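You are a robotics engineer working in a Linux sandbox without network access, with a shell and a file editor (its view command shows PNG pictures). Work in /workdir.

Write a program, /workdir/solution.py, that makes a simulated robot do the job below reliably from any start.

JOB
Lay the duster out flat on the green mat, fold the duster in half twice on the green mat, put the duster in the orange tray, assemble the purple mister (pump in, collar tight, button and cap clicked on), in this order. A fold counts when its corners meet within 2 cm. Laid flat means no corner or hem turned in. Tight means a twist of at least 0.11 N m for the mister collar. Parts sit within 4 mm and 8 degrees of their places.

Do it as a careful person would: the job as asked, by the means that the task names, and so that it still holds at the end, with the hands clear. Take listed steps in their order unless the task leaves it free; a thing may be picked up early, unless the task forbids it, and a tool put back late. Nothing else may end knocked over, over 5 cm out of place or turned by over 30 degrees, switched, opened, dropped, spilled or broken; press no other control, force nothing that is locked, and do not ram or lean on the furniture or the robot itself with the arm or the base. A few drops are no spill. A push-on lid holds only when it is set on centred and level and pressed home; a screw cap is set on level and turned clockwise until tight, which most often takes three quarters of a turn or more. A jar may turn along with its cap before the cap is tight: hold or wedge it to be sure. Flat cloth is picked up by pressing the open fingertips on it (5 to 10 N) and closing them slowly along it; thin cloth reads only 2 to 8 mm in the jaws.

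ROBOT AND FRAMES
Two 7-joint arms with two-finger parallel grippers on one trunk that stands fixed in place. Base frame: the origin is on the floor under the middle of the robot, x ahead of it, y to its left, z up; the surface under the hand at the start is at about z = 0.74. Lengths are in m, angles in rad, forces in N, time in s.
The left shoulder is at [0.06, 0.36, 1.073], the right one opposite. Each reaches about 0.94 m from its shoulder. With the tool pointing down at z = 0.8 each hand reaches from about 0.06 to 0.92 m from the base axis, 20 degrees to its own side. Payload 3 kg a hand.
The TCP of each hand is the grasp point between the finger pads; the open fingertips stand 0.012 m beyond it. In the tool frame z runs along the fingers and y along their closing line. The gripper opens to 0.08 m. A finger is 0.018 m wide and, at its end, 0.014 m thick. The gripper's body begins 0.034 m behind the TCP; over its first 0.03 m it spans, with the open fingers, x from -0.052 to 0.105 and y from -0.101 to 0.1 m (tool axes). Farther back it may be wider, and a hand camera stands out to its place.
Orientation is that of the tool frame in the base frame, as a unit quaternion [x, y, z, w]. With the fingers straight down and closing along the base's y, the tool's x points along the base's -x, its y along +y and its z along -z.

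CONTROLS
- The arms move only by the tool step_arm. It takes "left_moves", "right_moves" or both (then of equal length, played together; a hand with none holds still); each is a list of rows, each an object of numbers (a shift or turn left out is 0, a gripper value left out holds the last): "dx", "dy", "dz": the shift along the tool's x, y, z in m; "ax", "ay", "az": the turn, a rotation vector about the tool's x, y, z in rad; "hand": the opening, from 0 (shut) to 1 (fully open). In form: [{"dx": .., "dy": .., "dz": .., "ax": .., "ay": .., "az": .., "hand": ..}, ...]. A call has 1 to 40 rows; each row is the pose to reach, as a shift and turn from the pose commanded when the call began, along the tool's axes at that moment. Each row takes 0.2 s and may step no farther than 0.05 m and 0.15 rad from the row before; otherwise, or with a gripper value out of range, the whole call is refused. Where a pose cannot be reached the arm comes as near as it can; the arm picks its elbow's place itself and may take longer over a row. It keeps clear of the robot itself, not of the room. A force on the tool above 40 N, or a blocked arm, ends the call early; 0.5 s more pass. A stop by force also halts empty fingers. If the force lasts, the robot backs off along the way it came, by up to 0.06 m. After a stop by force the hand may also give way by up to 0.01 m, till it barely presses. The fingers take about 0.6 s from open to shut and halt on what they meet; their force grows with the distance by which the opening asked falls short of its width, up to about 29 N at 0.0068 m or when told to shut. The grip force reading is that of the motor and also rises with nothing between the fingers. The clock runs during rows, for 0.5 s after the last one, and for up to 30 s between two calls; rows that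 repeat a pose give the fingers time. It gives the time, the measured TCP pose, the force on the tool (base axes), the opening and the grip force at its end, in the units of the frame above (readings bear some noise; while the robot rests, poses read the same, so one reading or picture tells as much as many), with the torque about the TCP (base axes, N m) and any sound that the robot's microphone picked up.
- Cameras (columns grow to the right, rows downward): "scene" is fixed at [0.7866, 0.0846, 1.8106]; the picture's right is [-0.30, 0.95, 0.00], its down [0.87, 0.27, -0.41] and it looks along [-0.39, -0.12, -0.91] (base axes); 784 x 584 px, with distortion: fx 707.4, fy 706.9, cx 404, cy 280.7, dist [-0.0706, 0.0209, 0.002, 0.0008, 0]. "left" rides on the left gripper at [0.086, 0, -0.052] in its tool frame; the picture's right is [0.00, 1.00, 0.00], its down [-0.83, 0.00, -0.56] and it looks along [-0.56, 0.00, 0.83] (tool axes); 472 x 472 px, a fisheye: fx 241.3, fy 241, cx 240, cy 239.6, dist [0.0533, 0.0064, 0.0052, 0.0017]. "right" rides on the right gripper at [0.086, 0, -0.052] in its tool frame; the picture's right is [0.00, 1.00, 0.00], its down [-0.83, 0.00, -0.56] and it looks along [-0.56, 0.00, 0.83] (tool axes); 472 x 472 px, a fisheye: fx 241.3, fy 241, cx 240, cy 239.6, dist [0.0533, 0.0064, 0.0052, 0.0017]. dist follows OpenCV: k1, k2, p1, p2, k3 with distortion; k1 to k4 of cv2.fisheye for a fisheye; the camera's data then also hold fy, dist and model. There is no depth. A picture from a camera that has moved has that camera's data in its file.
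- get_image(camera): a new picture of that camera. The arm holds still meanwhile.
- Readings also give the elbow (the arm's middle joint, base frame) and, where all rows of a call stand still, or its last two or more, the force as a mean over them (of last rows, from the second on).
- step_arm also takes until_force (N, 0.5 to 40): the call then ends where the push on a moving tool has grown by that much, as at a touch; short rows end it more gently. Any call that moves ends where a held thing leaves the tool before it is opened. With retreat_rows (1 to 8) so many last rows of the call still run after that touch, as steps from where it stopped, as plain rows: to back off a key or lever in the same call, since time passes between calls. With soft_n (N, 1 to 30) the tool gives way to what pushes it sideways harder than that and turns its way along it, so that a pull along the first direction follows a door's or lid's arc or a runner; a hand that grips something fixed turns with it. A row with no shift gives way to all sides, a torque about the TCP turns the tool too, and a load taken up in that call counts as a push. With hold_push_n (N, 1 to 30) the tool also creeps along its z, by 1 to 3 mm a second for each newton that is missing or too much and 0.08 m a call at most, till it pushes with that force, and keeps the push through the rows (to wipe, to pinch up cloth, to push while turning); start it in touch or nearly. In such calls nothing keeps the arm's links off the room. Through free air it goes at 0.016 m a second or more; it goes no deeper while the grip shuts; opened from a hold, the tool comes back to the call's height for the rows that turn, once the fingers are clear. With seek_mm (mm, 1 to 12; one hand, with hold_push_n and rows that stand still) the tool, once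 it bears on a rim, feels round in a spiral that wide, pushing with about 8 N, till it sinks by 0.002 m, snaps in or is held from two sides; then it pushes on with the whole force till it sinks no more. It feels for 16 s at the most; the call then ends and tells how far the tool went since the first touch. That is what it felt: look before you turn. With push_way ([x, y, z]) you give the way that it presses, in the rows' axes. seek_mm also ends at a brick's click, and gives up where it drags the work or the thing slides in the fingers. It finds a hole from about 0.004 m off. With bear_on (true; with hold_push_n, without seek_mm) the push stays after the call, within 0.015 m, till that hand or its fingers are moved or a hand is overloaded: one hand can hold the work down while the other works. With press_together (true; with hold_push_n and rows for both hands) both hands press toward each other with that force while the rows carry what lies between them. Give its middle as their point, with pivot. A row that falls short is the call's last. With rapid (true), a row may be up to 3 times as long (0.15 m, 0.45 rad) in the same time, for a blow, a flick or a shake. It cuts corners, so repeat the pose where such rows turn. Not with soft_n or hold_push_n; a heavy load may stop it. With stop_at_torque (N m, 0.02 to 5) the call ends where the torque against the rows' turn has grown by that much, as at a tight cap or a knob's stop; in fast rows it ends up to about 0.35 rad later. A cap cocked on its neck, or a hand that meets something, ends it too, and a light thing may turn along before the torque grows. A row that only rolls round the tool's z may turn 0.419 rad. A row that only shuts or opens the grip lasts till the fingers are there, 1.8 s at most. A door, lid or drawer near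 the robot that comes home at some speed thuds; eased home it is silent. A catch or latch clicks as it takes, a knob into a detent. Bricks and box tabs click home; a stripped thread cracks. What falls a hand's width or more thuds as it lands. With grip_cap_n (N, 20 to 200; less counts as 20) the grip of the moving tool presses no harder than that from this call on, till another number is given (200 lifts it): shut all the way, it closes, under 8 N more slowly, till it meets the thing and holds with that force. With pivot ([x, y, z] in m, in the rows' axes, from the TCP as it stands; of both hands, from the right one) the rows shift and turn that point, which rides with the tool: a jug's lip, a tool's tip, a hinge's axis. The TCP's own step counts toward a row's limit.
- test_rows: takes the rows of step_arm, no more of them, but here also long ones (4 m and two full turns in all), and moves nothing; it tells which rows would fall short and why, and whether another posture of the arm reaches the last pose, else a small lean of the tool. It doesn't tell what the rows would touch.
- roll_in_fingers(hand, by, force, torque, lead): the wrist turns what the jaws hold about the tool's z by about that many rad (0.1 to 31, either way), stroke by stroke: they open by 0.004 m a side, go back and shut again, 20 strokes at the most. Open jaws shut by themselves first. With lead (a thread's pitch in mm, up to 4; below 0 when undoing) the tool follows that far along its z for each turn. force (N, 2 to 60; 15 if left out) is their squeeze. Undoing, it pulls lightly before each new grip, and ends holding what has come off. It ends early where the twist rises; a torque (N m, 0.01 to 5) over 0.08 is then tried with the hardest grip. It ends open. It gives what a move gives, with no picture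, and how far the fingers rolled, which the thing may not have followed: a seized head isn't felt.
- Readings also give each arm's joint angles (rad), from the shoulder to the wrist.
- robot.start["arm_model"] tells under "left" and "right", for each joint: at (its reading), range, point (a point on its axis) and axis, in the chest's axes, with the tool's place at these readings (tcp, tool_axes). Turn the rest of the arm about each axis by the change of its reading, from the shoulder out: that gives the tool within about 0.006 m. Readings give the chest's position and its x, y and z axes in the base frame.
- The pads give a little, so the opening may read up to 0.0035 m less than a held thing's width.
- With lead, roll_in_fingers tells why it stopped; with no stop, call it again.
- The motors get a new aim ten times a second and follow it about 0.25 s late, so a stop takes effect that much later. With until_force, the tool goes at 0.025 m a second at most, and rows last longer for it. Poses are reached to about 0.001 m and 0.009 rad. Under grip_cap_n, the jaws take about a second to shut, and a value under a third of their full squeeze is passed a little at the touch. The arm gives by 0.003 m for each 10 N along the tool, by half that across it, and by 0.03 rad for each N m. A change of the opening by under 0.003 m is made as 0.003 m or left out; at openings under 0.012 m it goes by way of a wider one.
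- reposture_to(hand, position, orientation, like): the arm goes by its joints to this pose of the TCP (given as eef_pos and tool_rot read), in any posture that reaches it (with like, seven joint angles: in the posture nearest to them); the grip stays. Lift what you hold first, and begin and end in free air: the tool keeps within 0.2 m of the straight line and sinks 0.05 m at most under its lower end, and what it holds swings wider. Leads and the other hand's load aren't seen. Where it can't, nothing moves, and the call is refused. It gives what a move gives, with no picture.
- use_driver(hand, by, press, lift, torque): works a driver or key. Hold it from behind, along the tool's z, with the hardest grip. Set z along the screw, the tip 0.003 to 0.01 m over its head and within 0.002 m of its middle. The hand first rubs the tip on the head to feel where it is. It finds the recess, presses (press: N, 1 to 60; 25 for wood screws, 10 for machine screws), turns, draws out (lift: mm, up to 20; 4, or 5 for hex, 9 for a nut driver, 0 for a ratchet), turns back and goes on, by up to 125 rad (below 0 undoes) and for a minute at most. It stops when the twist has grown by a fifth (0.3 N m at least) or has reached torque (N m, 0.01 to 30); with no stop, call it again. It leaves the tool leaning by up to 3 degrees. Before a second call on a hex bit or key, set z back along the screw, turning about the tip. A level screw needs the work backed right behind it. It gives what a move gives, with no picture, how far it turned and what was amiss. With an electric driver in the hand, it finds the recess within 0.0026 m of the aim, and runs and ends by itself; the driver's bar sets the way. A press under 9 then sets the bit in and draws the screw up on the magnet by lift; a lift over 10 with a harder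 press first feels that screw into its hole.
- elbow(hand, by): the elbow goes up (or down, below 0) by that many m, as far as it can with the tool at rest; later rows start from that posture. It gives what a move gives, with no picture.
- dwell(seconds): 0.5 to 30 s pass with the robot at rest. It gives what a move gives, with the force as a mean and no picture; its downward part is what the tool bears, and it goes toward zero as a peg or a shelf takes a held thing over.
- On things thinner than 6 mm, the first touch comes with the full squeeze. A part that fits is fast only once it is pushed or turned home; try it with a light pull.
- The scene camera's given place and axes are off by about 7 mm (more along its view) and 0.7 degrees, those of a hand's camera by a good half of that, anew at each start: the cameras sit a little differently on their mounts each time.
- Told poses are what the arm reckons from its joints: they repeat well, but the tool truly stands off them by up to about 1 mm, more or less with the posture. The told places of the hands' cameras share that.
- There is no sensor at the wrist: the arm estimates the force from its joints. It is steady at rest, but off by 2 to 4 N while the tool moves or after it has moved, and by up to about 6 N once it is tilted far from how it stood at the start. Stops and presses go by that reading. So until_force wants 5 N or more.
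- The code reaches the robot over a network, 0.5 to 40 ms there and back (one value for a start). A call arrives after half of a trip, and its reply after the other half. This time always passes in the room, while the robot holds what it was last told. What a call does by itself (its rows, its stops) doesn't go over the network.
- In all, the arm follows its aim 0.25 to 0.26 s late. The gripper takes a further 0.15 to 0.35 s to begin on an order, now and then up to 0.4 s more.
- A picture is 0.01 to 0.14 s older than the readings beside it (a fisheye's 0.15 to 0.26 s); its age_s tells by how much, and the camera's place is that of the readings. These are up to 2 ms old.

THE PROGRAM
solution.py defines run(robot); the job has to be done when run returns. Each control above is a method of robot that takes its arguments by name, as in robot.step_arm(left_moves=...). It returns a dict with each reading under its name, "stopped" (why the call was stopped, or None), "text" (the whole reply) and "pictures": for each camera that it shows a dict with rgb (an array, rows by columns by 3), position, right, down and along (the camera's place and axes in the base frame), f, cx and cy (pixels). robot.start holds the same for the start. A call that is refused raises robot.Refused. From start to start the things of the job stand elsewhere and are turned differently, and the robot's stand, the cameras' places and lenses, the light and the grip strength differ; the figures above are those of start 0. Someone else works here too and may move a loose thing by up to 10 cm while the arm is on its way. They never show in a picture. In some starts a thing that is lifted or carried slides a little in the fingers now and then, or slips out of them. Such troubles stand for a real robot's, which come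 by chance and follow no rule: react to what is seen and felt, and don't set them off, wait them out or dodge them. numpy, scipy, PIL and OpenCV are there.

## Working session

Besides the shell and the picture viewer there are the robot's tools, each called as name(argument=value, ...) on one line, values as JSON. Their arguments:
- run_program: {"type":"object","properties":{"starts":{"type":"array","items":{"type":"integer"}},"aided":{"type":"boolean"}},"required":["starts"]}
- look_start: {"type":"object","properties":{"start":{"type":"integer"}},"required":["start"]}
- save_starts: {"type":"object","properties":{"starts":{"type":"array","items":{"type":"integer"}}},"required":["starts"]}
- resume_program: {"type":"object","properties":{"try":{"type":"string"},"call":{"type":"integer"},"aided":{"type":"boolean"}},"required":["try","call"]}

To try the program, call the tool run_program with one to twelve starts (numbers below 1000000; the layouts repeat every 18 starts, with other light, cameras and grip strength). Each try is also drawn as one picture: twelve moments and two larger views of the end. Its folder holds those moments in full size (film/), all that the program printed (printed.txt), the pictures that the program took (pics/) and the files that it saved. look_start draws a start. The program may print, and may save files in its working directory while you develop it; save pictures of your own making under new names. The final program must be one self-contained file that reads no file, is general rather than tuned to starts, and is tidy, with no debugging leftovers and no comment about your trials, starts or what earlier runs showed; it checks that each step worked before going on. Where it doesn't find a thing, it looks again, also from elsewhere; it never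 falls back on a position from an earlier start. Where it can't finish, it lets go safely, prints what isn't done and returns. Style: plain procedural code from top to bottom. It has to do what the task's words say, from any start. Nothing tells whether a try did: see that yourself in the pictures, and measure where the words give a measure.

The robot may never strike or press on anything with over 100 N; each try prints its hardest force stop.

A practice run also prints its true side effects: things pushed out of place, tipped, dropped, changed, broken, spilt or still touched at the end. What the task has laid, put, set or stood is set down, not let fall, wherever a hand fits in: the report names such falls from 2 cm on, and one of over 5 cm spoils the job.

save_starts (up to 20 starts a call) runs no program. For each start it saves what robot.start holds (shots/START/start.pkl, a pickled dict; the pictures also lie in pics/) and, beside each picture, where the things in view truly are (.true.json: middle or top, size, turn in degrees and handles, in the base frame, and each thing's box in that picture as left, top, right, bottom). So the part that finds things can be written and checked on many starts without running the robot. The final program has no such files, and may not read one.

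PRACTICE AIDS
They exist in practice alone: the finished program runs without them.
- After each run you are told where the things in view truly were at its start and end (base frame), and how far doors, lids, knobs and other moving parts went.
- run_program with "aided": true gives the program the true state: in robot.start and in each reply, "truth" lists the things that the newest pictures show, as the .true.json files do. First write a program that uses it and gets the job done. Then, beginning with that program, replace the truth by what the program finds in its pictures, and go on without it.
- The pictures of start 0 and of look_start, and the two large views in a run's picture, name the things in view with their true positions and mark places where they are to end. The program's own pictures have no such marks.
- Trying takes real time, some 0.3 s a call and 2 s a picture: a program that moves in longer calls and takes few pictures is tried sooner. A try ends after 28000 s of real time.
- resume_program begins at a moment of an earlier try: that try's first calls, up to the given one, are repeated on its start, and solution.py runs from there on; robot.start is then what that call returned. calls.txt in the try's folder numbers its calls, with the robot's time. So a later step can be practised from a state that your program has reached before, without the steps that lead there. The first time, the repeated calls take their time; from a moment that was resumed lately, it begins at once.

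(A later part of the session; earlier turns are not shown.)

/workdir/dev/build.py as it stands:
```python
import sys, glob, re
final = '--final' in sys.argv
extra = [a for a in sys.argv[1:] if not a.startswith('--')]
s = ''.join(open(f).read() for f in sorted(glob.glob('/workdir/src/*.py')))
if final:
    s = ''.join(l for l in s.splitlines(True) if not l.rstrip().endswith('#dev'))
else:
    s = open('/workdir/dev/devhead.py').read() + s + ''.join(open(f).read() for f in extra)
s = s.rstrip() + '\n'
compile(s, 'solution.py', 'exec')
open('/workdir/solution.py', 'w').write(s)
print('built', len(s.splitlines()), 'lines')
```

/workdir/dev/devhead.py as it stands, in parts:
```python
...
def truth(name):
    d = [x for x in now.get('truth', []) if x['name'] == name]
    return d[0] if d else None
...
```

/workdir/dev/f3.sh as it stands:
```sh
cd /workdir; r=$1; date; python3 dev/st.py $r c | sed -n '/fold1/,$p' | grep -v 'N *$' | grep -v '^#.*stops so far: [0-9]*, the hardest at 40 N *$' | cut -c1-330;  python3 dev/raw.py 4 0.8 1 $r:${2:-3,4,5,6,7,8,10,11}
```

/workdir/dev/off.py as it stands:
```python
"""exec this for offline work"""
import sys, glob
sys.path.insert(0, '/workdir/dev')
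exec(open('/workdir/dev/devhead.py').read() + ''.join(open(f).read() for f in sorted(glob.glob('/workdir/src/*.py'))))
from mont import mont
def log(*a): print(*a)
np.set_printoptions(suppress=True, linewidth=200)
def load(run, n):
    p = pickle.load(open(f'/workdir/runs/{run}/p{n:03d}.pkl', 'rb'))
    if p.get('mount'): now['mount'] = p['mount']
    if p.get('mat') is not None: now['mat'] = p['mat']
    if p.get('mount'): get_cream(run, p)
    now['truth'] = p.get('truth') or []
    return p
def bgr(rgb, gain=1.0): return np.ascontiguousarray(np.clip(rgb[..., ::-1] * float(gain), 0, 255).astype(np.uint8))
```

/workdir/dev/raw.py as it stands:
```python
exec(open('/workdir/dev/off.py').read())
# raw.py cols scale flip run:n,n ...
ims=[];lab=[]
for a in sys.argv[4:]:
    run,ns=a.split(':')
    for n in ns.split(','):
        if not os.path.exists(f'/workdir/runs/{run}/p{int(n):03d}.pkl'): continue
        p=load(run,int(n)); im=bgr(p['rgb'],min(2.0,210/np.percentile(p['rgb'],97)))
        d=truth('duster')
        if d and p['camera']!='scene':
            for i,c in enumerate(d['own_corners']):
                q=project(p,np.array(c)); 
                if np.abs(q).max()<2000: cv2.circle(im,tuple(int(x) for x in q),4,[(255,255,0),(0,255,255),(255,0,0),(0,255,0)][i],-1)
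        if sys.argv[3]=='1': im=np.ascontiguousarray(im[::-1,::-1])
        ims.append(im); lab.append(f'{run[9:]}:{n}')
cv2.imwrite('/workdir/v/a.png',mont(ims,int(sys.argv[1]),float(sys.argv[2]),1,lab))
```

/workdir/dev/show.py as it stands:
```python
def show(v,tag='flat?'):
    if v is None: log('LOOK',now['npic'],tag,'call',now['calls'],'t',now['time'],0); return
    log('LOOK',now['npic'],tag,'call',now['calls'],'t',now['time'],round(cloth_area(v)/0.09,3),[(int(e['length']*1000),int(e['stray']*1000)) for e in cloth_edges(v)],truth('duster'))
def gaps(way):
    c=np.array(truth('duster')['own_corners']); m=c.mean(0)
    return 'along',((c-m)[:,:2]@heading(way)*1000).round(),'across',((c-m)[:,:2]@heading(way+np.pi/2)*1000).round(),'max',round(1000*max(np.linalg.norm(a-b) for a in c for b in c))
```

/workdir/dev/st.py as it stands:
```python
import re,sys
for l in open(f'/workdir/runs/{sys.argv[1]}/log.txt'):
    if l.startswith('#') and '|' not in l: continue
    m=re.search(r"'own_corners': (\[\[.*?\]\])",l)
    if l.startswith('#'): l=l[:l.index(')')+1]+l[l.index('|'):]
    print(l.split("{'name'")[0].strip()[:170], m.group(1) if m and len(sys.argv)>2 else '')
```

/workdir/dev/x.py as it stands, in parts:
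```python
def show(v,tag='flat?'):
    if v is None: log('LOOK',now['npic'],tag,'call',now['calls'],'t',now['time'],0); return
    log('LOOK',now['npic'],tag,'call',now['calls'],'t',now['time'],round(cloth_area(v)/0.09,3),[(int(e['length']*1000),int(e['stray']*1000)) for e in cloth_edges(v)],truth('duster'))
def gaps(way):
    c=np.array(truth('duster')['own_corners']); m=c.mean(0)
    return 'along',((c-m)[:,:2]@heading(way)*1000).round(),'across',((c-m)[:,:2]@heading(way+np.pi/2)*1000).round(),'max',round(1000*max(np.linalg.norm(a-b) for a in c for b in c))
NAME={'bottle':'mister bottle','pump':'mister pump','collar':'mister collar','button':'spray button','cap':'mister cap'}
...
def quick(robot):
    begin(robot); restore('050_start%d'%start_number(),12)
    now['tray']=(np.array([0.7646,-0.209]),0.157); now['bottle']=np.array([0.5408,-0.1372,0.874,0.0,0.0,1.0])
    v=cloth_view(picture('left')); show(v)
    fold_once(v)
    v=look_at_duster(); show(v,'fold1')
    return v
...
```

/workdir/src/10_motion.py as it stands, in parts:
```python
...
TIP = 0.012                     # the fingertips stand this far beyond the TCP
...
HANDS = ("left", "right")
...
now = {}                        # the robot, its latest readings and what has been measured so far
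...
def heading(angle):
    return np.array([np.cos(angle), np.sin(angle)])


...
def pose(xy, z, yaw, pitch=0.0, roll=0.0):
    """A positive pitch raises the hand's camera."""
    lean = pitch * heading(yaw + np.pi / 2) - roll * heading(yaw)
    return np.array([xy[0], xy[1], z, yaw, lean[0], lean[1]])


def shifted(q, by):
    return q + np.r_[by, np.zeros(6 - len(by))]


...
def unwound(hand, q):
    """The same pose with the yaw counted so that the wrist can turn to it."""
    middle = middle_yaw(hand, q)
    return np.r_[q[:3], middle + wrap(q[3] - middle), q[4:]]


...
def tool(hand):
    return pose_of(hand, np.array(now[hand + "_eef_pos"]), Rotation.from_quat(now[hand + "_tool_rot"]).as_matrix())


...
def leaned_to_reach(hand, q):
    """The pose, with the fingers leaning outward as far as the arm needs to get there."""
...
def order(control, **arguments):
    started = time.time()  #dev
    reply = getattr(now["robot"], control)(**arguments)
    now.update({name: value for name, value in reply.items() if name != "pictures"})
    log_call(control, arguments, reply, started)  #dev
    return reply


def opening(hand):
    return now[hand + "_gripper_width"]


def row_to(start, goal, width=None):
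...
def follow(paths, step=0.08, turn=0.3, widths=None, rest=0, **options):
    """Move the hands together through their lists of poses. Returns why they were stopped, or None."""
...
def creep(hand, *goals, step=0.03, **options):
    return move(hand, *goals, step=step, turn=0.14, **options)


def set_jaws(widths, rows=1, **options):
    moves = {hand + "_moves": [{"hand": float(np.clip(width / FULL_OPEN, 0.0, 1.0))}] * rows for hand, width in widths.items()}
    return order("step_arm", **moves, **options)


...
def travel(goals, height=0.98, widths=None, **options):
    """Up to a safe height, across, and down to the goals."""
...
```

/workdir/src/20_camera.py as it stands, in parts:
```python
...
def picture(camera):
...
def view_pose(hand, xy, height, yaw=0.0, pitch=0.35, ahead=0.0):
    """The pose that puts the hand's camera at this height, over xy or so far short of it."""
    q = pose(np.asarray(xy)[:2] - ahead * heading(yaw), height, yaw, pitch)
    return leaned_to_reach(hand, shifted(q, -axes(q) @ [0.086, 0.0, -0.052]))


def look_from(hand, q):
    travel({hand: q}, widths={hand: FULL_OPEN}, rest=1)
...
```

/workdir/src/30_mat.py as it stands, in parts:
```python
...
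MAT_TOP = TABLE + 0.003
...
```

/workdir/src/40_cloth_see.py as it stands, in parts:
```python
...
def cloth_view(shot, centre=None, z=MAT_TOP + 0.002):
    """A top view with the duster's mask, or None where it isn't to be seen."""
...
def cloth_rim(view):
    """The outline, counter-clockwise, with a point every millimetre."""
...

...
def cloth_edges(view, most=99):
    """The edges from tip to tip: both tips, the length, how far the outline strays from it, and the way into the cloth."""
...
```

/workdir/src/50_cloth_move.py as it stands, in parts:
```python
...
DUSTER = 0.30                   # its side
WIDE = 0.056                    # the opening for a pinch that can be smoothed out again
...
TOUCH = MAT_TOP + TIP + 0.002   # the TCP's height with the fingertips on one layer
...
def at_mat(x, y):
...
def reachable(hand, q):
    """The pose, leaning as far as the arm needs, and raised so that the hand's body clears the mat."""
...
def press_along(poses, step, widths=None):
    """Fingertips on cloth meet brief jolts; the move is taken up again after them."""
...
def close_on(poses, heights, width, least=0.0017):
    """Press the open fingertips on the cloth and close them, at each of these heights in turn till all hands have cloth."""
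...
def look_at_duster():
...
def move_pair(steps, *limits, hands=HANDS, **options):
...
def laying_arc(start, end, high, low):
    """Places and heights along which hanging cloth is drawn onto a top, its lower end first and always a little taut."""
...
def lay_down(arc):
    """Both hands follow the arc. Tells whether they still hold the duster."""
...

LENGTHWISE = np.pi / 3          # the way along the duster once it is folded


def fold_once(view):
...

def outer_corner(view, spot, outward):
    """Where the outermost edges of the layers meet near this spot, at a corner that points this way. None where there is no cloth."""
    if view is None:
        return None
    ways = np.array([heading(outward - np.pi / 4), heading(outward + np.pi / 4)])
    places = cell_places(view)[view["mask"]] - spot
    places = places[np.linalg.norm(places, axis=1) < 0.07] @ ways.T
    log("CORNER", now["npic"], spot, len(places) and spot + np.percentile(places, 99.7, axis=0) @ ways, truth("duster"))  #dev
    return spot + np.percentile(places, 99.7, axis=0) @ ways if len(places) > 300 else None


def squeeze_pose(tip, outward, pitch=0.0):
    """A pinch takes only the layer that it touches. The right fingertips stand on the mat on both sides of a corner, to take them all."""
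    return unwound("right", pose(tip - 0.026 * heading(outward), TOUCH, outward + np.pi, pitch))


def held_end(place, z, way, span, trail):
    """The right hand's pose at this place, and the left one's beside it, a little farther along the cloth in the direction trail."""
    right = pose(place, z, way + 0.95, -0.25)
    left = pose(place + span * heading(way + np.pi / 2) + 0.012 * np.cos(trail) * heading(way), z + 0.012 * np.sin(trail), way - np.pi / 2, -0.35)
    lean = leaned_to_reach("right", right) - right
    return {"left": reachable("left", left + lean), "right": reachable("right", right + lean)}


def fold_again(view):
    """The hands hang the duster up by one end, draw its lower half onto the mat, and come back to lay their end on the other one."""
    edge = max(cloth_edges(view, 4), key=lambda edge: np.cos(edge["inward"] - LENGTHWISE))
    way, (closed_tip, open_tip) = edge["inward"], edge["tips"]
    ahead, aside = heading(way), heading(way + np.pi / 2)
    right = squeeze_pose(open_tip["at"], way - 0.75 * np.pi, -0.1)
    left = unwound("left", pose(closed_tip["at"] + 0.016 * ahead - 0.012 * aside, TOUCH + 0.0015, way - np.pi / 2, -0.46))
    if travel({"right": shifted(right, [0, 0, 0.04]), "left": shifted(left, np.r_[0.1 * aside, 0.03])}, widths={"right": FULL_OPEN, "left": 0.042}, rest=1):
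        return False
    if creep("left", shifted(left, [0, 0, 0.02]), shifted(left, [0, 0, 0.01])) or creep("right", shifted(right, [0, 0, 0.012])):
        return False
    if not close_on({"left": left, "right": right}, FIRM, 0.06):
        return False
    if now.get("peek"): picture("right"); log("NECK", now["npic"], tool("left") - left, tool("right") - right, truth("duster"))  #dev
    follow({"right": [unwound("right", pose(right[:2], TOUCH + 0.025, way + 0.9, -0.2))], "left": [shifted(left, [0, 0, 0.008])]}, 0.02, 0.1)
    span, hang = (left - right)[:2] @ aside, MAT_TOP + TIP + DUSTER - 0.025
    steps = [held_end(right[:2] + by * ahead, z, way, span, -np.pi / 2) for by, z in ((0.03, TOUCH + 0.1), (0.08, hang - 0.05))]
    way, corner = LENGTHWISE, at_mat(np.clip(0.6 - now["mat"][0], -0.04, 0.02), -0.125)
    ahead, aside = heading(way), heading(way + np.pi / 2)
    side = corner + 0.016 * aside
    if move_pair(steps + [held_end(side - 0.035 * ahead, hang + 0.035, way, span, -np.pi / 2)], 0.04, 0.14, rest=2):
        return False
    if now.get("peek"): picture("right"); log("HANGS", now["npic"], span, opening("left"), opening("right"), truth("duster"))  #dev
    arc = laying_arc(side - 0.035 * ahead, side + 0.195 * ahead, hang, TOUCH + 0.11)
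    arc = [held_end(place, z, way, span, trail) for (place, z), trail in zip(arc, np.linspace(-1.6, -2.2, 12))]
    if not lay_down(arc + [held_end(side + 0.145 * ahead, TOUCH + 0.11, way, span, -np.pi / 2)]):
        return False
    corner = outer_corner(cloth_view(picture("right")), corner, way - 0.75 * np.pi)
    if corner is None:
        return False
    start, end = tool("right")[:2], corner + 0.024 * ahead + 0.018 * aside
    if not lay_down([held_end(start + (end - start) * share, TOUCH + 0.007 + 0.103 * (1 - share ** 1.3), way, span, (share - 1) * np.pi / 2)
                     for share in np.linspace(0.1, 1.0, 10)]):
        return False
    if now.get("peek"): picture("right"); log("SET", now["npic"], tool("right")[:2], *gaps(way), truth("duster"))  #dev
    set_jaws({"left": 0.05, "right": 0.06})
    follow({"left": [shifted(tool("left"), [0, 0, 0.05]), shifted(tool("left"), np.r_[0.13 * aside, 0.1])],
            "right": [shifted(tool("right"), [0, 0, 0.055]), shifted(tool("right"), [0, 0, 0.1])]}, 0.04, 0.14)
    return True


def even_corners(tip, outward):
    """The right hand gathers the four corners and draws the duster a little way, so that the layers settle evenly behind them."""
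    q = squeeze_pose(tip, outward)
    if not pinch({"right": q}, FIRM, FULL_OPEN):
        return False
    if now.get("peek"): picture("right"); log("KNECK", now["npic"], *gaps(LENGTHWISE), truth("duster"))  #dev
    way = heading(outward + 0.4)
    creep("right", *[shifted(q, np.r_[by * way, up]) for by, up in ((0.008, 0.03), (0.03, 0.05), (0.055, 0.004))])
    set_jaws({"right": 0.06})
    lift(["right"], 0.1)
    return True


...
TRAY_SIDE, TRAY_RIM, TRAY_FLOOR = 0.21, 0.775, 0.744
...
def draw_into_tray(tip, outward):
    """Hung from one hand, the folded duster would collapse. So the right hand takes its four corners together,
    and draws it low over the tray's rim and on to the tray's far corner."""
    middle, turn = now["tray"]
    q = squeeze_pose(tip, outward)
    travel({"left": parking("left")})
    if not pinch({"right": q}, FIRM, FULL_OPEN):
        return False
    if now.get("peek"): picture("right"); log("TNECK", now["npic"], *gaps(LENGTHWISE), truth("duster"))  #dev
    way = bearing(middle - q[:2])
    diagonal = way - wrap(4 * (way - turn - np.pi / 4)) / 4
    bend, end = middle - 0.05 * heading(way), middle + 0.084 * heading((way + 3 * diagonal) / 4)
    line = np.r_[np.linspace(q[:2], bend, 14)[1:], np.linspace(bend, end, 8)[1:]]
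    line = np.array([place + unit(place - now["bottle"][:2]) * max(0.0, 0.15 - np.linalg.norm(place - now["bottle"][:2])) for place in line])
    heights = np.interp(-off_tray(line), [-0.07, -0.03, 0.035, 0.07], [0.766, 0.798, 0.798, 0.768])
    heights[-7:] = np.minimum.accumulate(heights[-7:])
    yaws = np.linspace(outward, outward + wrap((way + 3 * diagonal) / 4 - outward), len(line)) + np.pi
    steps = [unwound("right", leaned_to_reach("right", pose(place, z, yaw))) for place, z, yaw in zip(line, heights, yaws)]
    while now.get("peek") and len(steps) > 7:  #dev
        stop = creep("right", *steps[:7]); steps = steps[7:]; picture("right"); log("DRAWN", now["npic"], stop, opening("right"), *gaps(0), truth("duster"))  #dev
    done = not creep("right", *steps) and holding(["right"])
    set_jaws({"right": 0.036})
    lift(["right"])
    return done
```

```bash
cd /workdir; ls runs/078_start9/*.pkl | wc -l;  bash dev/f3.sh 078_start9 2,3,4,7,10,11,12,13
```

```text
18
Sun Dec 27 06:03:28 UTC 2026
LOOK 2 fold1 call 22 t 267.3 0.522 [(153, 2), (307, 3), (152, 5), (306, 2)] [[0.619, -0.035, 0.75], [0.617, -0.031, 0.748], [0.761, 0.229, 0.744], [0.763, 0.222, 0.749]]
#29 t=281.3 (4s)| stops so far: 1, the hardest at 40 N stopped in row 1 (right hand): the force on the tool passed its limit at 40 N (the readings are from after the stop 
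#31 t=283.2 (3s)| stops so far: 2, the hardest at 40 N stopped in row 1 (right hand): the force on the tool passed its limit at 40 N (the readings are from after the stop 
PINCH -0.002 [('left', 0.761, 0.0022, 2.2), ('right', 0.7561, 0.0035, 1.4)] 
NECK 3 [0.00253422 0.00134408 0.0025     0.00237629 0.00856541 0.00052857] [-2.89367131e-04  7.42609902e-05 -9.00000000e-04 -4.42523168e-03 
1.75169867e-04 -2.07064943e-03] [[0.612, -0.021, 0.756], [0.611, -0.013, 0.761], [0.755, 0.225, 0.744], [0.752, 0.214, 0.749]]
HANGS 4 0.12330893233475841 0.0022 0.0034 [[0.57, -0.034, 1.07], [0.568, -0.028, 1.07], [0.627, -0.019, 0.801], [0.627, -0.017, 0.802]]
LAID None 0.0022 0.0035 [2.8, 0.7, 1.3] [-1.3, 1.1, -2.8] [[0.66, 0.123, 0.873], [0.659, 0.128, 0.872], [0.631, -0.004, 0.744], [0.642, 0.004, 0.744]]
CORNER 7 [ 0.59941759 -0.00671301] [ 0.62471316 -0.02258606] [[0.661, 0.123, 0.874], [0.659, 0.128, 0.873], [0.631, -0.004, 0.744], [0.642, 0.004, 0.744]]
LAID None 0.0022 0.0034 [-0.1, 0.5, 0.8] [1.3, -0.1, -0.9] [[0.622, 0.004, 0.772], [0.621, 0.01, 0.77], [0.633, -0.006, 0.745], [0.642, 0.004, 0.744]]
SET 10 [0.6208 0.0083] along [-3.  2. -6.  7.] across [  7.  11.  -8. -10.] max 34 [[0.622, 0.004, 0.771], [0.621, 0.01, 0.77], [0.633, -0.006, 0.745], [0.642, 0.004, 0.744]]
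LOOK 11 fold2 call 54 t 312.8 0.275 [(143, 3), (158, 5), (156, 4), (158, 16)] [[0.628, 0.007, 0.752], [0.616, 0.008, 0.759], [0.634, -0.006, 0.748], [0.642, 0.004, 0.744]]
RESULT fold2 11 call 54 along [ 2. -3. -6.  7.] across [  4.  14.  -8. -10.] max 30 
CORNER 11 [ 0.63885076 -0.01002361] [ 0.6370484  -0.01134976] [[0.628, 0.007, 0.752], [0.616, 0.008, 0.759], [0.634, -0.006, 0.748], [0.642, 0.004, 0.744]]
#61 t=324.0 (3s)| stops so far: 3, the hardest at 40 N stopped in row 1 (right hand): the force on the tool passed its limit at 40 N (the readings are from after the stop 
#63 t=325.9 (3s)| stops so far: 4, the hardest at 40 N stopped in row 1 (right hand): the force on the tool passed its limit at 40 N (the readings are from after the stop 
PINCH -0.002 [('right', 0.7554, 0.0051, -1.2)] 
KNECK 12 along [-1.  3. -4.  2.] across [ 1.  6. -8.  1.] max 18 [[0.627, 0.008, 0.756], [0.624, 0.014, 0.761], [0.633, 0.001, 0.757], [0.628, 0.011, 0.744]]
LOOK 13 even call 75 t 340.7 0.25 [(133, 5), (137, 3), (154, 3), (156, 15)] [[0.672, -0.028, 0.758], [0.662, -0.026, 0.761], [0.679, -0.035, 0.758], [0.678, -0.022, 0.744]]
RESULT even 13 call 75 along [-1. -4. -3.  8.] across [ 1. 10. -9. -2.] max 24 
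CORNER 13 [ 0.6785541 -0.0360359] [ 0.68096973 -0.04081253] [[0.672, -0.028, 0.758], [0.662, -0.026, 0.761], [0.679, -0.035, 0.758], [0.678, -0.022, 0.744]]
PINCH -0.002 [('right', 0.7551, 0.0058, 2.2)] 
TNECK 14 along [-0.  2. -7.  5.] across [  1.   7. -10.   2.] max 25 [[0.67, -0.027, 0.758], [0.666, -0.022, 0.761], [0.676, -0.038, 0.762], [0.671, -0.022, 0.744]]
DRAWN 15 None 0.0058 along [-1. -5.  6. -1.] across [  0.   5. -10.   5.] max 25 [[0.711, -0.105, 0.8], [0.707, -0.1, 0.803], [0.718, -0.115, 0.804], [0.711, -0.1, 0.785]]
DRAWN 16 None 0.0058 along [-1. -6.  7. -2.] across [-0.  4. -9.  5.] max 25 [[0.758, -0.187, 0.771], [0.753, -0.183, 0.774], [0.766, -0.196, 0.774], [0.757, -0.182, 0.756]]
RESULT tray 17 along [  3. -11.   0.   7.] across [  3.  -1. -13.  11.] max 30 [[0.834, -0.272, 0.774], [0.82, -0.276, 0.763], [0.831, -0.288, 0.76], [0.838, -0.264, 0.745]]
```

```bash
cd /workdir; python3 dev/raw.py 4 0.8 1 078_start9:3,7,10,11,12,13,14,15,16,17
```

```text
(no output)
```

View /workdir/v/a.png

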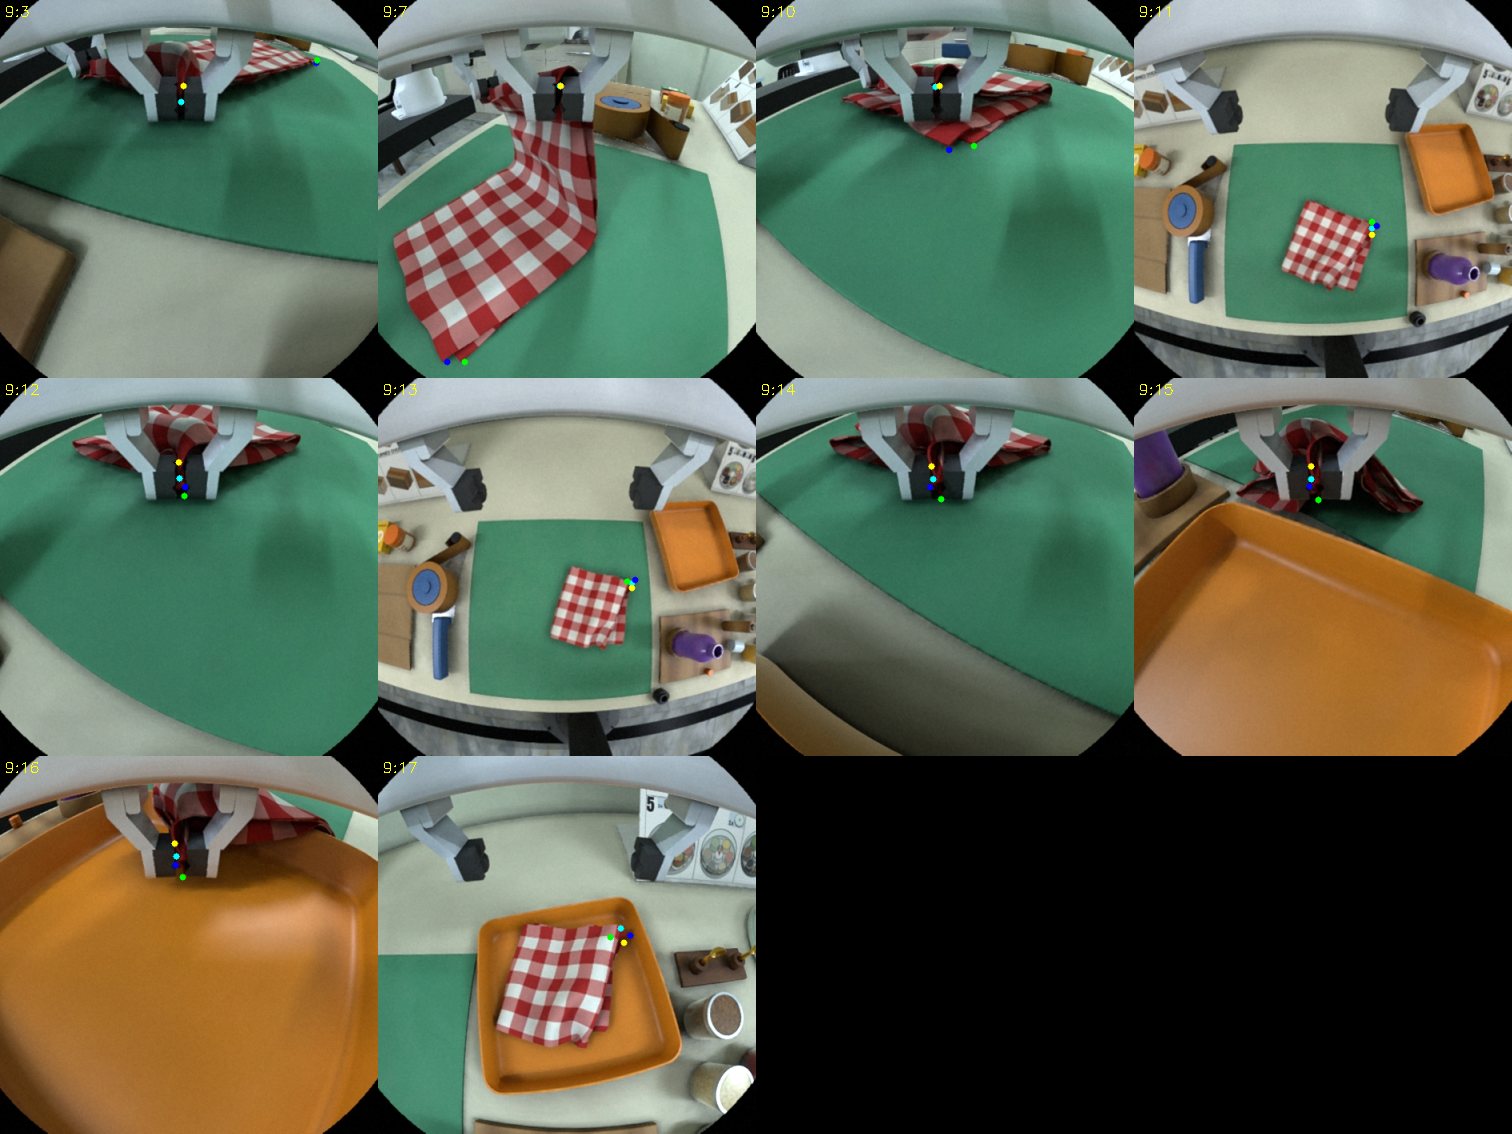

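```bash
cd /workdir
python3 - <<'E'
s=open('src/50_cloth_move.py').read()
a=s.index('def outer_corner('); b=s.index('def squeeze_pose(')
s=s[:a]+'''def outer_corner(view, spot, outward):
    """Where the outermost edges of the layers meet, and the way that this corner points; it is looked for near this spot and way."""
    rim = cloth_rim(view)
    rim = rim[np.linalg.norm(rim - spot, axis=1) < 0.15]
    if len(rim) < 100:
        return None
    rim = rim[np.linalg.norm(rim - rim[np.argmax(rim @ heading(outward))], axis=1) < 0.085]
    fits = []
    for way in outward + np.arange(-0.4, 0.4, 0.01):
        normals = np.array([heading(way - np.pi / 4), heading(way + np.pi / 4)])
        reach = (rim @ normals.T).max(0)
        fits.append(((reach - rim @ normals.T).min(1).mean(), reach @ normals, way))
    log("CORNER", now["npic"], spot, round(outward, 2), min(fits, key=lambda fit: fit[0]), truth("duster"))  #dev
    return min(fits, key=lambda fit: fit[0])[1:]


'''+s[b:]
a=s.index('def held_end('); b=s.index('def fold_again(')
s=s[:a]+'''def held_end(place, z, way, span):
    """The right hand's pose at this place and the left one's beside it, with the duster this way from them. They lean apart to have room."""
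    right, left = pose(place, z, way + 0.95, -0.25), pose(place + span * heading(way + np.pi / 2), z, way - np.pi / 2, -0.35)
    lean = leaned_to_reach("right", right) - right
    return {"left": reachable("left", left + lean), "right": reachable("right", right + lean)}


'''+s[b:]
s=s.replace(', span, -np.pi / 2)',', span)')
s=s.replace('''    arc = laying_arc(side - 0.035 * ahead, side + 0.195 * ahead, hang, TOUCH + 0.11)
    arc = [held_end(place, z, way, span, trail) for (place, z), trail in zip(arc, np.linspace(-1.6, -2.2, 12))]
    if not lay_down(arc + [held_end(side + 0.145 * ahead, TOUCH + 0.11, way, span)]):
        return False
    corner = outer_corner(cloth_view(picture("right")), corner, way - 0.75 * np.pi)
    if corner is None:
        return False
    start, end = tool("right")[:2], corner + 0.024 * ahead + 0.018 * aside
    if not lay_down([held_end(start + (end - start) * share, TOUCH + 0.007 + 0.103 * (1 - share ** 1.3), way, span, (share - 1) * np.pi / 2)
                     for share in np.linspace(0.1, 1.0, 10)]):
        return False
''','''    arc = laying_arc(side - 0.035 * ahead, side + 0.195 * ahead, hang, TOUCH + 0.11) + [(side + 0.12 * ahead, TOUCH + 0.1)]
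    if not lay_down([held_end(place, z, way, span) for place, z in arc]):
        return False
    view = cloth_view(picture("right"))
    found = view and outer_corner(view, corner, way - 0.75 * np.pi)
    if not found:
        return False
    way = found[1] + 0.75 * np.pi
    end = found[0] + 0.016 * heading(way) + 0.007 * heading(way + np.pi / 2)
    if not lay_down([held_end(place, z, way, span) for place, z in laying_arc(tool("right")[:2], end, TOUCH + 0.1, TOUCH + 0.007)[1:]]):
        return False
''')
s=s.replace('middle + 0.084 * heading','middle + 0.074 * heading').replace('[0.766, 0.798, 0.798, 0.768])','[0.766, 0.798, 0.798, 0.775])')
s=s.replace('''    set_jaws({"right": 0.036})
''','''    creep("right", np.r_[steps[-1][:2], TRAY_FLOOR + TIP + 0.006, steps[-1][3:]])
    set_jaws({"right": 0.056})
''')
open('src/50_cloth_move.py','w').write(s)
s=open('dev/show.py').read()
s=s.replace("'max',round(","'xy',round(1000*max(np.linalg.norm((a-b)[:2]) for a in c for b in c)),'max',round(")
open('dev/show.py','w').write(s)
E
sed -n '1,/^    return v/p' dev/e36.py > dev/e39.py; cat >> dev/e39.py <<'E'
def open_corner(view):
    m=cloth_rim(view).mean(0); out=LENGTHWISE-0.75*np.pi
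    return outer_corner(view,m+0.1*heading(out),out)
def run(robot):
    v=quick(robot); now['peek']=1
    if not fold_again(v):
        log('RESULT MISS fold2'); picture('left'); picture('right'); return
    v=look_at_duster(); show(v,'fold2'); tip,out=open_corner(v)
    log('RESULT fold2',now['npic'],'call',now['calls'],*gaps(out+0.75*np.pi))
    if gaps(0)[-1]>50: return
    now['peek']=0
    if not draw_into_tray(tip,out): log('RESULT MISS carry')
    p=look_from('right',view_pose('right',now['tray'][0],1.0,0.0,0.4,0.03)); log('RESULT tray',now['npic'],*gaps(-np.pi/4),truth('duster'))
E
cat dev/show.py dev/mh.py dev/e39.py > dev/x.py; python3 dev/build.py dev/x.py
cat > /tmp/t.py <<'E'
exec(open('/workdir/dev/off.py').read())
for n in (7,11,13):
    p=pickle.load(open(f'/workdir/runs/078_start9/p{n:03d}.pkl','rb')); now['mat']=p['mat']; now['npic']=n
    v=cloth_view(p); c=np.array([x for x in p['truth'] if x['name']=='duster'][0]['own_corners'])
    print(outer_corner(v,c[2,:2],-1.31),c[:,:2].tolist())
E
cd /tmp && python3 t.py
```

```text
built 1916 lines
CORNER 7 [ 0.631 -0.004] -1.31 (np.float64(0.0023714104748003744), array([ 0.63632935, -0.01526653]), np.float64(-1.0899999999999994)) None
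(array([ 0.63632935, -0.01526653]), np.float64(-1.0899999999999994)) [[0.661, 0.123], [0.659, 0.128], [0.631, -0.004], [0.642, 0.004]]
CORNER 11 [ 0.634 -0.006] -1.31 (np.float64(0.0014138615709797242), array([ 0.63422129, -0.01072599]), np.float64(-1.1299999999999994)) None
(array([ 0.63422129, -0.01072599]), np.float64(-1.1299999999999994)) [[0.628, 0.007], [0.616, 0.008], [0.634, -0.006], [0.642, 0.004]]
CORNER 13 [ 0.679 -0.035] -1.31 (np.float64(0.003968496918769767), array([ 0.67793997, -0.04116731]), np.float64(-1.0599999999999996)) None
(array([ 0.67793997, -0.04116731]), np.float64(-1.0599999999999996)) [[0.672, -0.028], [0.662, -0.026], [0.679, -0.035], [0.678, -0.022]]
```

resume_program(try="050_start9", call=153, aided=true)

```text
start 9: the program ran to its end; ended at 340 s after 65 calls; force stops 0; side effects: none; picture: runs/079_start9/film.png
truly, at the start (base frame, m): duster middle [0.632, 0.084, 0.76], its own corners [[0.596, 0.028, 0.744], [0.551, 0.072, 0.774], [0.686, 0.109, 0.744], [0.741, 0.04, 0.744]], 24% lying open; green mat top [0.625, 0.118, 0.743], turned 90.0 degrees; duster tray top [0.766, -0.209, 0.744], turned -81.0 degrees; mister pump middle [0.559, -0.285, 0.817], turned -90.0 degrees; mister collar middle [0.422, -0.099, 0.752], turned 136.0 degrees; spray button middle [0.459, -0.221, 0.756], turned 178.0 degrees; mister cap middle [0.508, -0.305, 0.762], turned -110.0 degrees; salt pot middle [0.555, -0.375, 0.767], turned 90.0 degrees; turmeric pot middle [0.475, -0.375, 0.767], turned 90.0 degrees; coriander pot middle [0.635, -0.375, 0.767], turned 90.0 degrees; pepper pot middle [0.555, -0.457, 0.767], turned 90.0 degrees; cardamom pot middle [0.475, -0.457, 0.767], turned 90.0 degrees; mister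 bottle middle [0.54, -0.138, 0.81], turned -90.0 degrees; chilli pot middle [0.635, -0.457, 0.767], turned 90.0 degrees; mister board middle [0.525, -0.2, 0.786], turned -90.0 degrees; cumin pot middle [0.715, -0.375, 0.767], turned 90.0 degrees
truly, at the end (base frame, m): duster middle [0.747, -0.172, 0.766], its own corners [[0.844, -0.256, 0.765], [0.831, -0.25, 0.768], [0.823, -0.254, 0.749], [0.677, -0.063, 0.744]], 25% lying open; green mat top [0.625, 0.118, 0.743], turned 90.0 degrees; duster tray top [0.766, -0.209, 0.744], turned -81.0 degrees; mister pump middle [0.559, -0.285, 0.817], turned -90.0 degrees; mister collar middle [0.422, -0.099, 0.752], turned 136.0 degrees; spray button middle [0.459, -0.221, 0.756], turned 178.0 degrees; mister cap middle [0.508, -0.305, 0.762], turned -110.0 degrees; orange tray middle [0.766, -0.209, 0.757], turned -81.0 degrees; spice spoon middle [0.786, -0.38, 0.779], turned -90.0 degrees; cumin pot middle [0.715, -0.375, 0.767], turned 90.0 degrees; spoon rest middle [0.785, -0.415, 0.753], turned -90.0 degrees; coriander pot middle [0.635, -0.375, 0.767], turned 90.0 degrees; spice spoon middle [0.786, -0.45, 0.779], turned -90.0 degrees; mister bottle middle [0.54, -0.138, 0.81], turned -90.0 degrees; mister board middle [0.525, -0.2, 0.786], turned -90.0 degrees; salt pot middle [0.555, -0.375, 0.767], turned 90.0 degrees
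truly, parts that move: brown carton right wall turns from 90 (shut) to 0 (open) degrees: 2 at the start, 2 to 2 on the way, 2 at the end; brown carton right top flap turns from 90 (shut) to 0 (open) degrees: -0 at the start, -0 to -0 on the way, -0 at the end; brown carton right bottom flap turns from 90 (shut) to 0 (open) degrees: -0 at the start, -0 to -0 on the way, -0 at the end; brown carton back wall turns from 90 (shut) to 0 (open) degrees: 178 at the start, 178 to 178 on the way, 178 at the end; brown carton back top flap turns from 90 (shut) to 0 (open) degrees: 0 at the start, 0 to 0 on the way, 0 at the end; brown carton back bottom flap turns from 90 (shut) to 0 (open) degrees: 0 at the start, 0 to 0 on the way, 0 at the end; brown carton front bottom flap turns from 90 (shut) to 0 (open) degrees: 0 at the start, 0 to 0 on the way, 0 at the end; brown carton left bottom flap turns from 90 (shut) to 0 (open) degrees: 0 at the start, 0 to 0 on the way, 0 at the end
```

```bash
cd /workdir; bash dev/f3.sh 079_start9 3,4,7,10,11,12
```

```text
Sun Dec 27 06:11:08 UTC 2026
LOOK 2 fold1 call 22 t 266.6 0.522 [(154, 2), (306, 2), (153, 3), (306, 3)] [[0.618, -0.036, 0.75], [0.615, -0.033, 0.748], [0.762, 0.225, 0.744], [0.763, 0.22, 0.749]]
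PINCH -0.002 [('left', 0.7594, 0.0022, 32.4), ('right', 0.7562, 0.0032, 1.5)] 
NECK 3 [ 0.00013696  0.0006937   0.0009      0.00115261  0.00314803 -0.00033244] [-0.00016023 -0.00022967 -0.0008      0.00570623 -0.00113076 -0.00330654] [[0.611, -0.017, 0.765], [0.608, -0.008, 0.754], [0.756, 0.214, 0.744], [0.753, 0.205, 0.748]]
HANGS 4 0.12378655579010615 0.0022 0.0027 [[0.569, -0.03, 1.074], [0.565, -0.02, 1.065], [0.597, 0.005, 0.783], [0.612, -0.006, 0.796]]
LAID None 0.0022 0.0026 [0.3, 0.2, 1.0] [-0.8, 0.1, -2.3] [[0.647, 0.104, 0.866], [0.642, 0.114, 0.857], [0.584, -0.016, 0.744], [0.62, 0.01, 0.744]]
CORNER 7 [ 0.59941759 -0.00671301] -1.31 (np.float64(0.004984508137687361), array([ 0.60050025, -0.02608952]), np.float64(-1.248996938995747)) [[0.647, 0.104, 0.866], [0.642, 0.114, 0.857], [0.584, -0.016, 0.744], [0.62, 0.01, 0.744]]
LAID None 0.0022 0.0026 [0.2, 0.1, 1.1] [0.9, 0.1, -0.8] [[0.601, -0.009, 0.773], [0.596, 0.001, 0.764], [0.583, -0.018, 0.744], [0.621, 0.01, 0.744]]
SET 10 [ 0.6003 -0.0081] along [ -4.   2. -20.  22.] across [ -3.   6.  10. -12.] xy 47 max 47 [[0.602, -0.009, 0.773], [0.596, 0.0, 0.764], [0.583, -0.018, 0.744], [0.621, 0.01, 0.744]]
LOOK 11 fold2 call 50 t 310.6 0.272 [(150, 6), (173, 7), (157, 3), (139, 3)] [[0.6, -0.021, 0.753], [0.593, -0.01, 0.752], [0.583, -0.018, 0.744], [0.62, 0.01, 0.744]]
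CORNER 11 [ 0.5945417  -0.01729878] -1.31 (np.float64(0.0020708901920771234), array([ 0.59531077, -0.03235424]), np.float64(-1.328996938995747)) [[0.6, -0.021, 0.753], [0.593, -0.01, 0.752], [0.583, -0.018, 0.744], [0.62, 0.01, 0.744]]
RESULT fold2 11 call 50 along [ -9.  -3. -15.  28.] across [-7.  5.  9. -8.] xy 46 max 46 
PINCH -0.002 [('right', 0.7554, 0.0046, -1.9)] 
RESULT tray 12 along [  71.   58.   55. -183.] across [  0.  -5. -13.  18.] xy 255 max 256 [[0.844, -0.256, 0.765], [0.831, -0.25, 0.768], [0.823, -0.254, 0.749], [0.677, -0.063, 0.744]]
```

View /workdir/v/a.png

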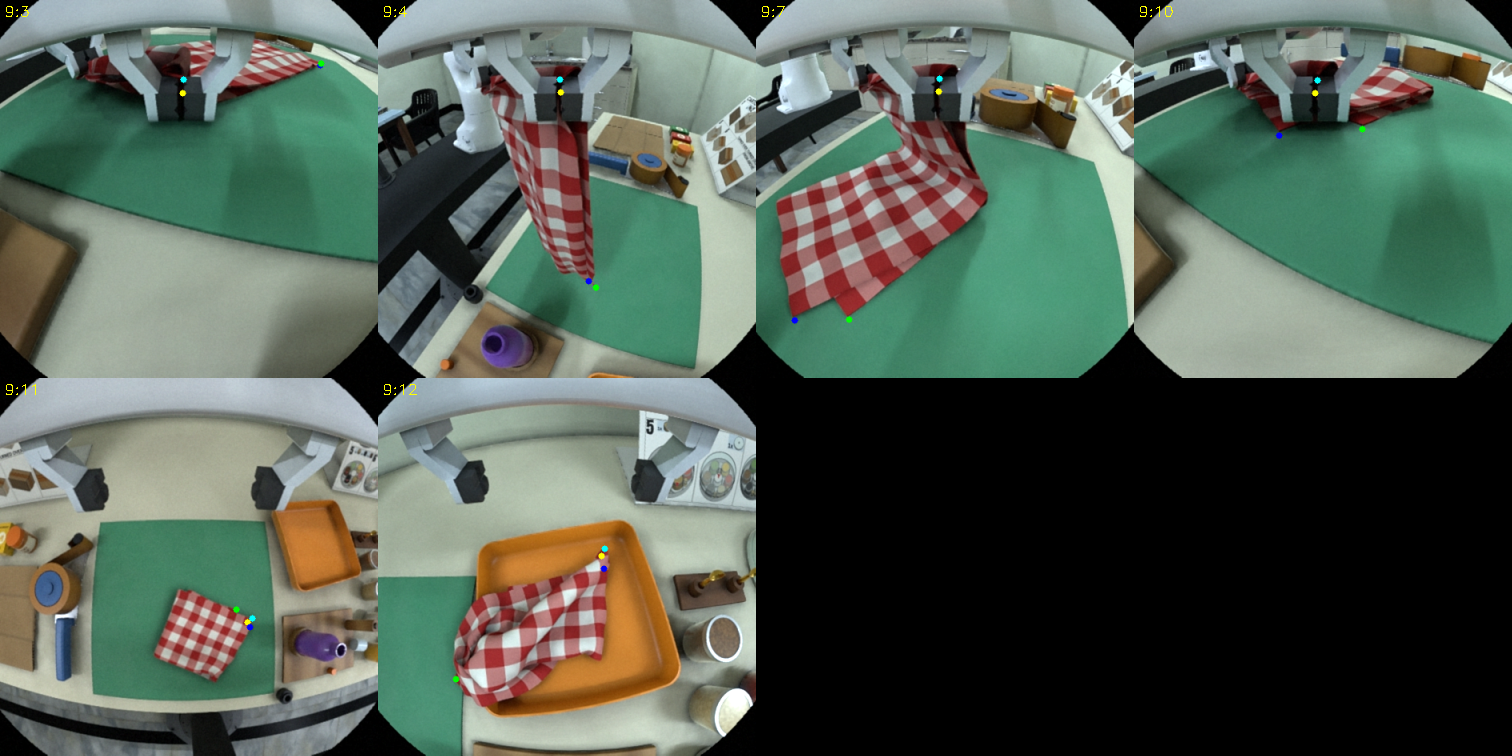

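```bash
cd /workdir
cp src/50_cloth_move.py dev/old50f.py; python3 - <<'E'
s=open('src/50_cloth_move.py').read()
a=s.index('def held_end('); b=s.index('def even_corners(')
s=s[:a]+'''def pin_and_set(poses, inward, width):
    """The jaws go slowly to this width, while the finger that lies this way keeps its place. The poses are those for shut jaws."""
    for _ in range(5):
        rows = {}
        for hand, q in poses.items():
            widths = np.linspace(opening(hand), width, 13)[[*range(13), 12]]
            rows[hand + "_moves"] = [row_to(tool(hand), shifted(q, -was / 2 * inward), aim) for was, aim in zip(widths, widths[1:])]
        if not order("step_arm", **rows)["stopped"]:
            return


def scoop(poses, inward):
    """A pinch takes only the layer that it touches. So one fingertip pins all layers, and the other, on the mat, pushes their edges in."""
    press_along({hand: shifted(q, -opening(hand) / 2 * inward) for hand, q in poses.items()}, 0.005)
    if now.get("peek"): picture("right"); log("DOWN", now["npic"], [(now[h + "_force"], now[h + "_torque"]) for h in poses], truth("duster"))  #dev
    pin_and_set(poses, inward, 0.013)
    if now.get("peek"): picture("right"); log("TENT", now["npic"], [(now[h + "_force"], opening(h)) for h in poses], truth("duster"))  #dev
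    return close_on({hand: shifted(q, -0.004 * inward) for hand, q in poses.items()}, [0.0], WIDE)


def held_end(place, z, way, span):
    """The right hand's pose at this place and the left one's beside it, with the duster this way from them. The left one leans away to have room."""
    right, left = pose(place, z, way + np.pi / 2, -0.06), pose(place + span * heading(way + np.pi / 2), z + 0.002, way - np.pi / 2, -0.46)
    lean = leaned_to_reach("right", right) - right + np.r_[0, 0, 0, 0, 0.04 * heading(way - np.pi / 2)]
    return {"left": unwound("left", left + lean), "right": unwound("right", right + lean)}


def fold_again(view):
    """The hands hang the duster up by one end, draw its lower half onto the mat, and come back to lay their end on the other one."""
    edge = max(cloth_edges(view, 4), key=lambda edge: np.cos(edge["inward"] - LENGTHWISE))
    way, span = edge["inward"], edge["length"] - 0.026
    ahead, aside = heading(way), heading(way + np.pi / 2)
    place = edge["tips"][1]["at"] + SCOOP * ahead + 0.014 * aside
    poses = held_end(place, TOUCH - 0.001, way, span)
    above = {hand: shifted(q, np.r_[-WIDE / 2 * ahead, 0.025]) for hand, q in poses.items()}
    if travel({"left": shifted(above["left"], 0.1 * aside), "right": above["right"]}, widths=dict.fromkeys(HANDS, WIDE), rest=1):
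        return False
    if creep("left", above["left"]) or move_pair([{hand: shifted(q, [0, 0, -0.013]) for hand, q in above.items()}], 0.03, 0.14) or not scoop(poses, ahead):
        return False
    if now.get("peek"): picture("right"); log("NECK", now["npic"], tool("left") - poses["left"], tool("right") - poses["right"], truth("duster"))  #dev
    hang = MAT_TOP + TIP + DUSTER - SCOOP - 0.015
    steps = [held_end(place + by * ahead, z, way, span) for by, z in ((0.01, TOUCH + 0.06), (0.07, hang - 0.05))]
    way, corner = LENGTHWISE, at_mat(np.clip(0.6 - now["mat"][0], -0.04, 0.02), -0.125)
    ahead, side = heading(way), corner + 0.014 * heading(way + np.pi / 2)
    if move_pair(steps + [held_end(side - 0.035 * ahead, hang + 0.035, way, span)], 0.04, 0.14, rest=2):
        return False
    if now.get("peek"): picture("right"); log("HANGS", now["npic"], span, opening("left"), opening("right"), truth("duster"))  #dev
    arc = laying_arc(side - 0.035 * ahead, side + 0.185 * ahead, hang, TOUCH + 0.08) + [(side + 0.12 * ahead, TOUCH + 0.075)]
    if not lay_down([held_end(place, z, way, span) for place, z in arc]):
        return False
    view = cloth_view(picture("right"))
    found = view and outer_corner(view, corner, way - 0.75 * np.pi)
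    if not found:
        return False
    way = found[1] + 0.75 * np.pi
    ahead, aside = heading(way), heading(way + np.pi / 2)
    end = found[0] + (SCOOP + 0.005) * ahead + 0.016 * aside
    arc = [held_end(place, z, way, span) for place, z in laying_arc(tool("right")[:2], end, TOUCH + 0.075, TOUCH + 0.009)[1:]]
    if not lay_down(arc):
        return False
    if now.get("peek"): log("SET", now["npic"], tool("right")[:2], *gaps(way), truth("duster"))  #dev
    pin_and_set(arc[-1], ahead, 0.066)
    if now.get("peek"): picture("right"); log("OPEN", now["npic"], now["right_force"], *gaps(way), truth("duster"))  #dev
    follow({"left": [shifted(tool("left"), [0, 0, 0.04]), shifted(tool("left"), np.r_[0.13 * aside, 0.1])],
            "right": [shifted(tool("right"), [0, 0, 0.04]), shifted(tool("right"), [0, 0, 0.1])]}, 0.04, 0.14)
    return True


'''+s[b:]
s=s.replace('''LENGTHWISE = np.pi / 3          # the way along the duster once it is folded
''','''LENGTHWISE = np.pi / 3          # the way along the duster once it is folded
SCOOP = 0.05                    # so much of an edge is pushed up into the jaws
''')
open('src/50_cloth_move.py','w').write(s)
E
sed -i 's/if gaps(0)\[-1\]>50: return/if gaps(0)[-1]>0: return/' dev/e39.py
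cat dev/show.py dev/mh.py dev/e39.py > dev/x.py; python3 dev/build.py dev/x.py
```

```text
built 1937 lines
```

resume_program(try="050_start9", call=153, aided=true)

```text
start 9: the program ran to its end; ended at 314 s after 52 calls; force stops 0; side effects: none; picture: runs/080_start9/film.png
truly, at the start (base frame, m): duster middle [0.632, 0.084, 0.76], its own corners [[0.596, 0.028, 0.744], [0.551, 0.072, 0.774], [0.686, 0.109, 0.744], [0.741, 0.04, 0.744]], 24% lying open; green mat top [0.625, 0.118, 0.743], turned 90.0 degrees; duster tray top [0.766, -0.209, 0.744], turned -81.0 degrees; mister pump middle [0.559, -0.285, 0.817], turned -90.0 degrees; mister collar middle [0.422, -0.099, 0.752], turned 136.0 degrees; spray button middle [0.459, -0.221, 0.756], turned 178.0 degrees; mister cap middle [0.508, -0.305, 0.762], turned -110.0 degrees; salt pot middle [0.555, -0.375, 0.767], turned 90.0 degrees; turmeric pot middle [0.475, -0.375, 0.767], turned 90.0 degrees; coriander pot middle [0.635, -0.375, 0.767], turned 90.0 degrees; pepper pot middle [0.555, -0.457, 0.767], turned 90.0 degrees; cardamom pot middle [0.475, -0.457, 0.767], turned 90.0 degrees; mister bottle middle [0.54, -0.138, 0.81], turned -90.0 degrees; chilli pot middle [0.635, -0.457, 0.767], turned 90.0 degrees; mister board middle [0.525, -0.2, 0.786], turned -90.0 degrees; cumin pot middle [0.715, -0.375, 0.767], turned 90.0 degrees
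truly, at the end (base frame, m): duster middle [0.556, 0.063, 0.749], its own corners [[0.583, -0.017, 0.767], [0.576, -0.011, 0.759], [0.574, -0.041, 0.744], [0.589, -0.021, 0.744]], 27% lying open; green mat top [0.625, 0.118, 0.743], turned 90.0 degrees; duster tray top [0.766, -0.209, 0.744], turned -81.0 degrees; mister pump middle [0.559, -0.285, 0.817], turned -90.0 degrees; mister collar middle [0.422, -0.099, 0.752], turned 136.0 degrees; spray button middle [0.459, -0.221, 0.756], turned 178.0 degrees; mister cap middle [0.505, -0.304, 0.762], turned 172.0 degrees; turmeric pot middle [0.475, -0.375, 0.767], turned 90.0 degrees; mister bottle middle [0.54, -0.138, 0.81], turned -89.0 degrees; salt pot middle [0.555, -0.375, 0.767], turned 90.0 degrees; cardamom pot middle [0.475, -0.457, 0.767], turned 90.0 degrees; mister board middle [0.525, -0.2, 0.786], turned -90.0 degrees; pepper pot middle [0.555, -0.457, 0.767], turned 90.0 degrees; blue tape gun middle [0.618, 0.384, 0.769], turned 0.0 degrees; coriander pot middle [0.635, -0.375, 0.767], turned 90.0 degrees; chilli pot middle [0.635, -0.457, 0.767], turned 90.0 degrees
truly, parts that move: brown carton right wall turns from 90 (shut) to 0 (open) degrees: 2 at the start, 2 to 2 on the way, 2 at the end; brown carton right top flap turns from 90 (shut) to 0 (open) degrees: -0 at the start, -0 to -0 on the way, -0 at the end; brown carton right bottom flap turns from 90 (shut) to 0 (open) degrees: -0 at the start, -0 to -0 on the way, -0 at the end; brown carton back wall turns from 90 (shut) to 0 (open) degrees: 178 at the start, 178 to 178 on the way, 178 at the end; brown carton back top flap turns from 90 (shut) to 0 (open) degrees: 0 at the start, 0 to 0 on the way, 0 at the end; brown carton back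 bottom flap turns from 90 (shut) to 0 (open) degrees: 0 at the start, 0 to 0 on the way, 0 at the end
```

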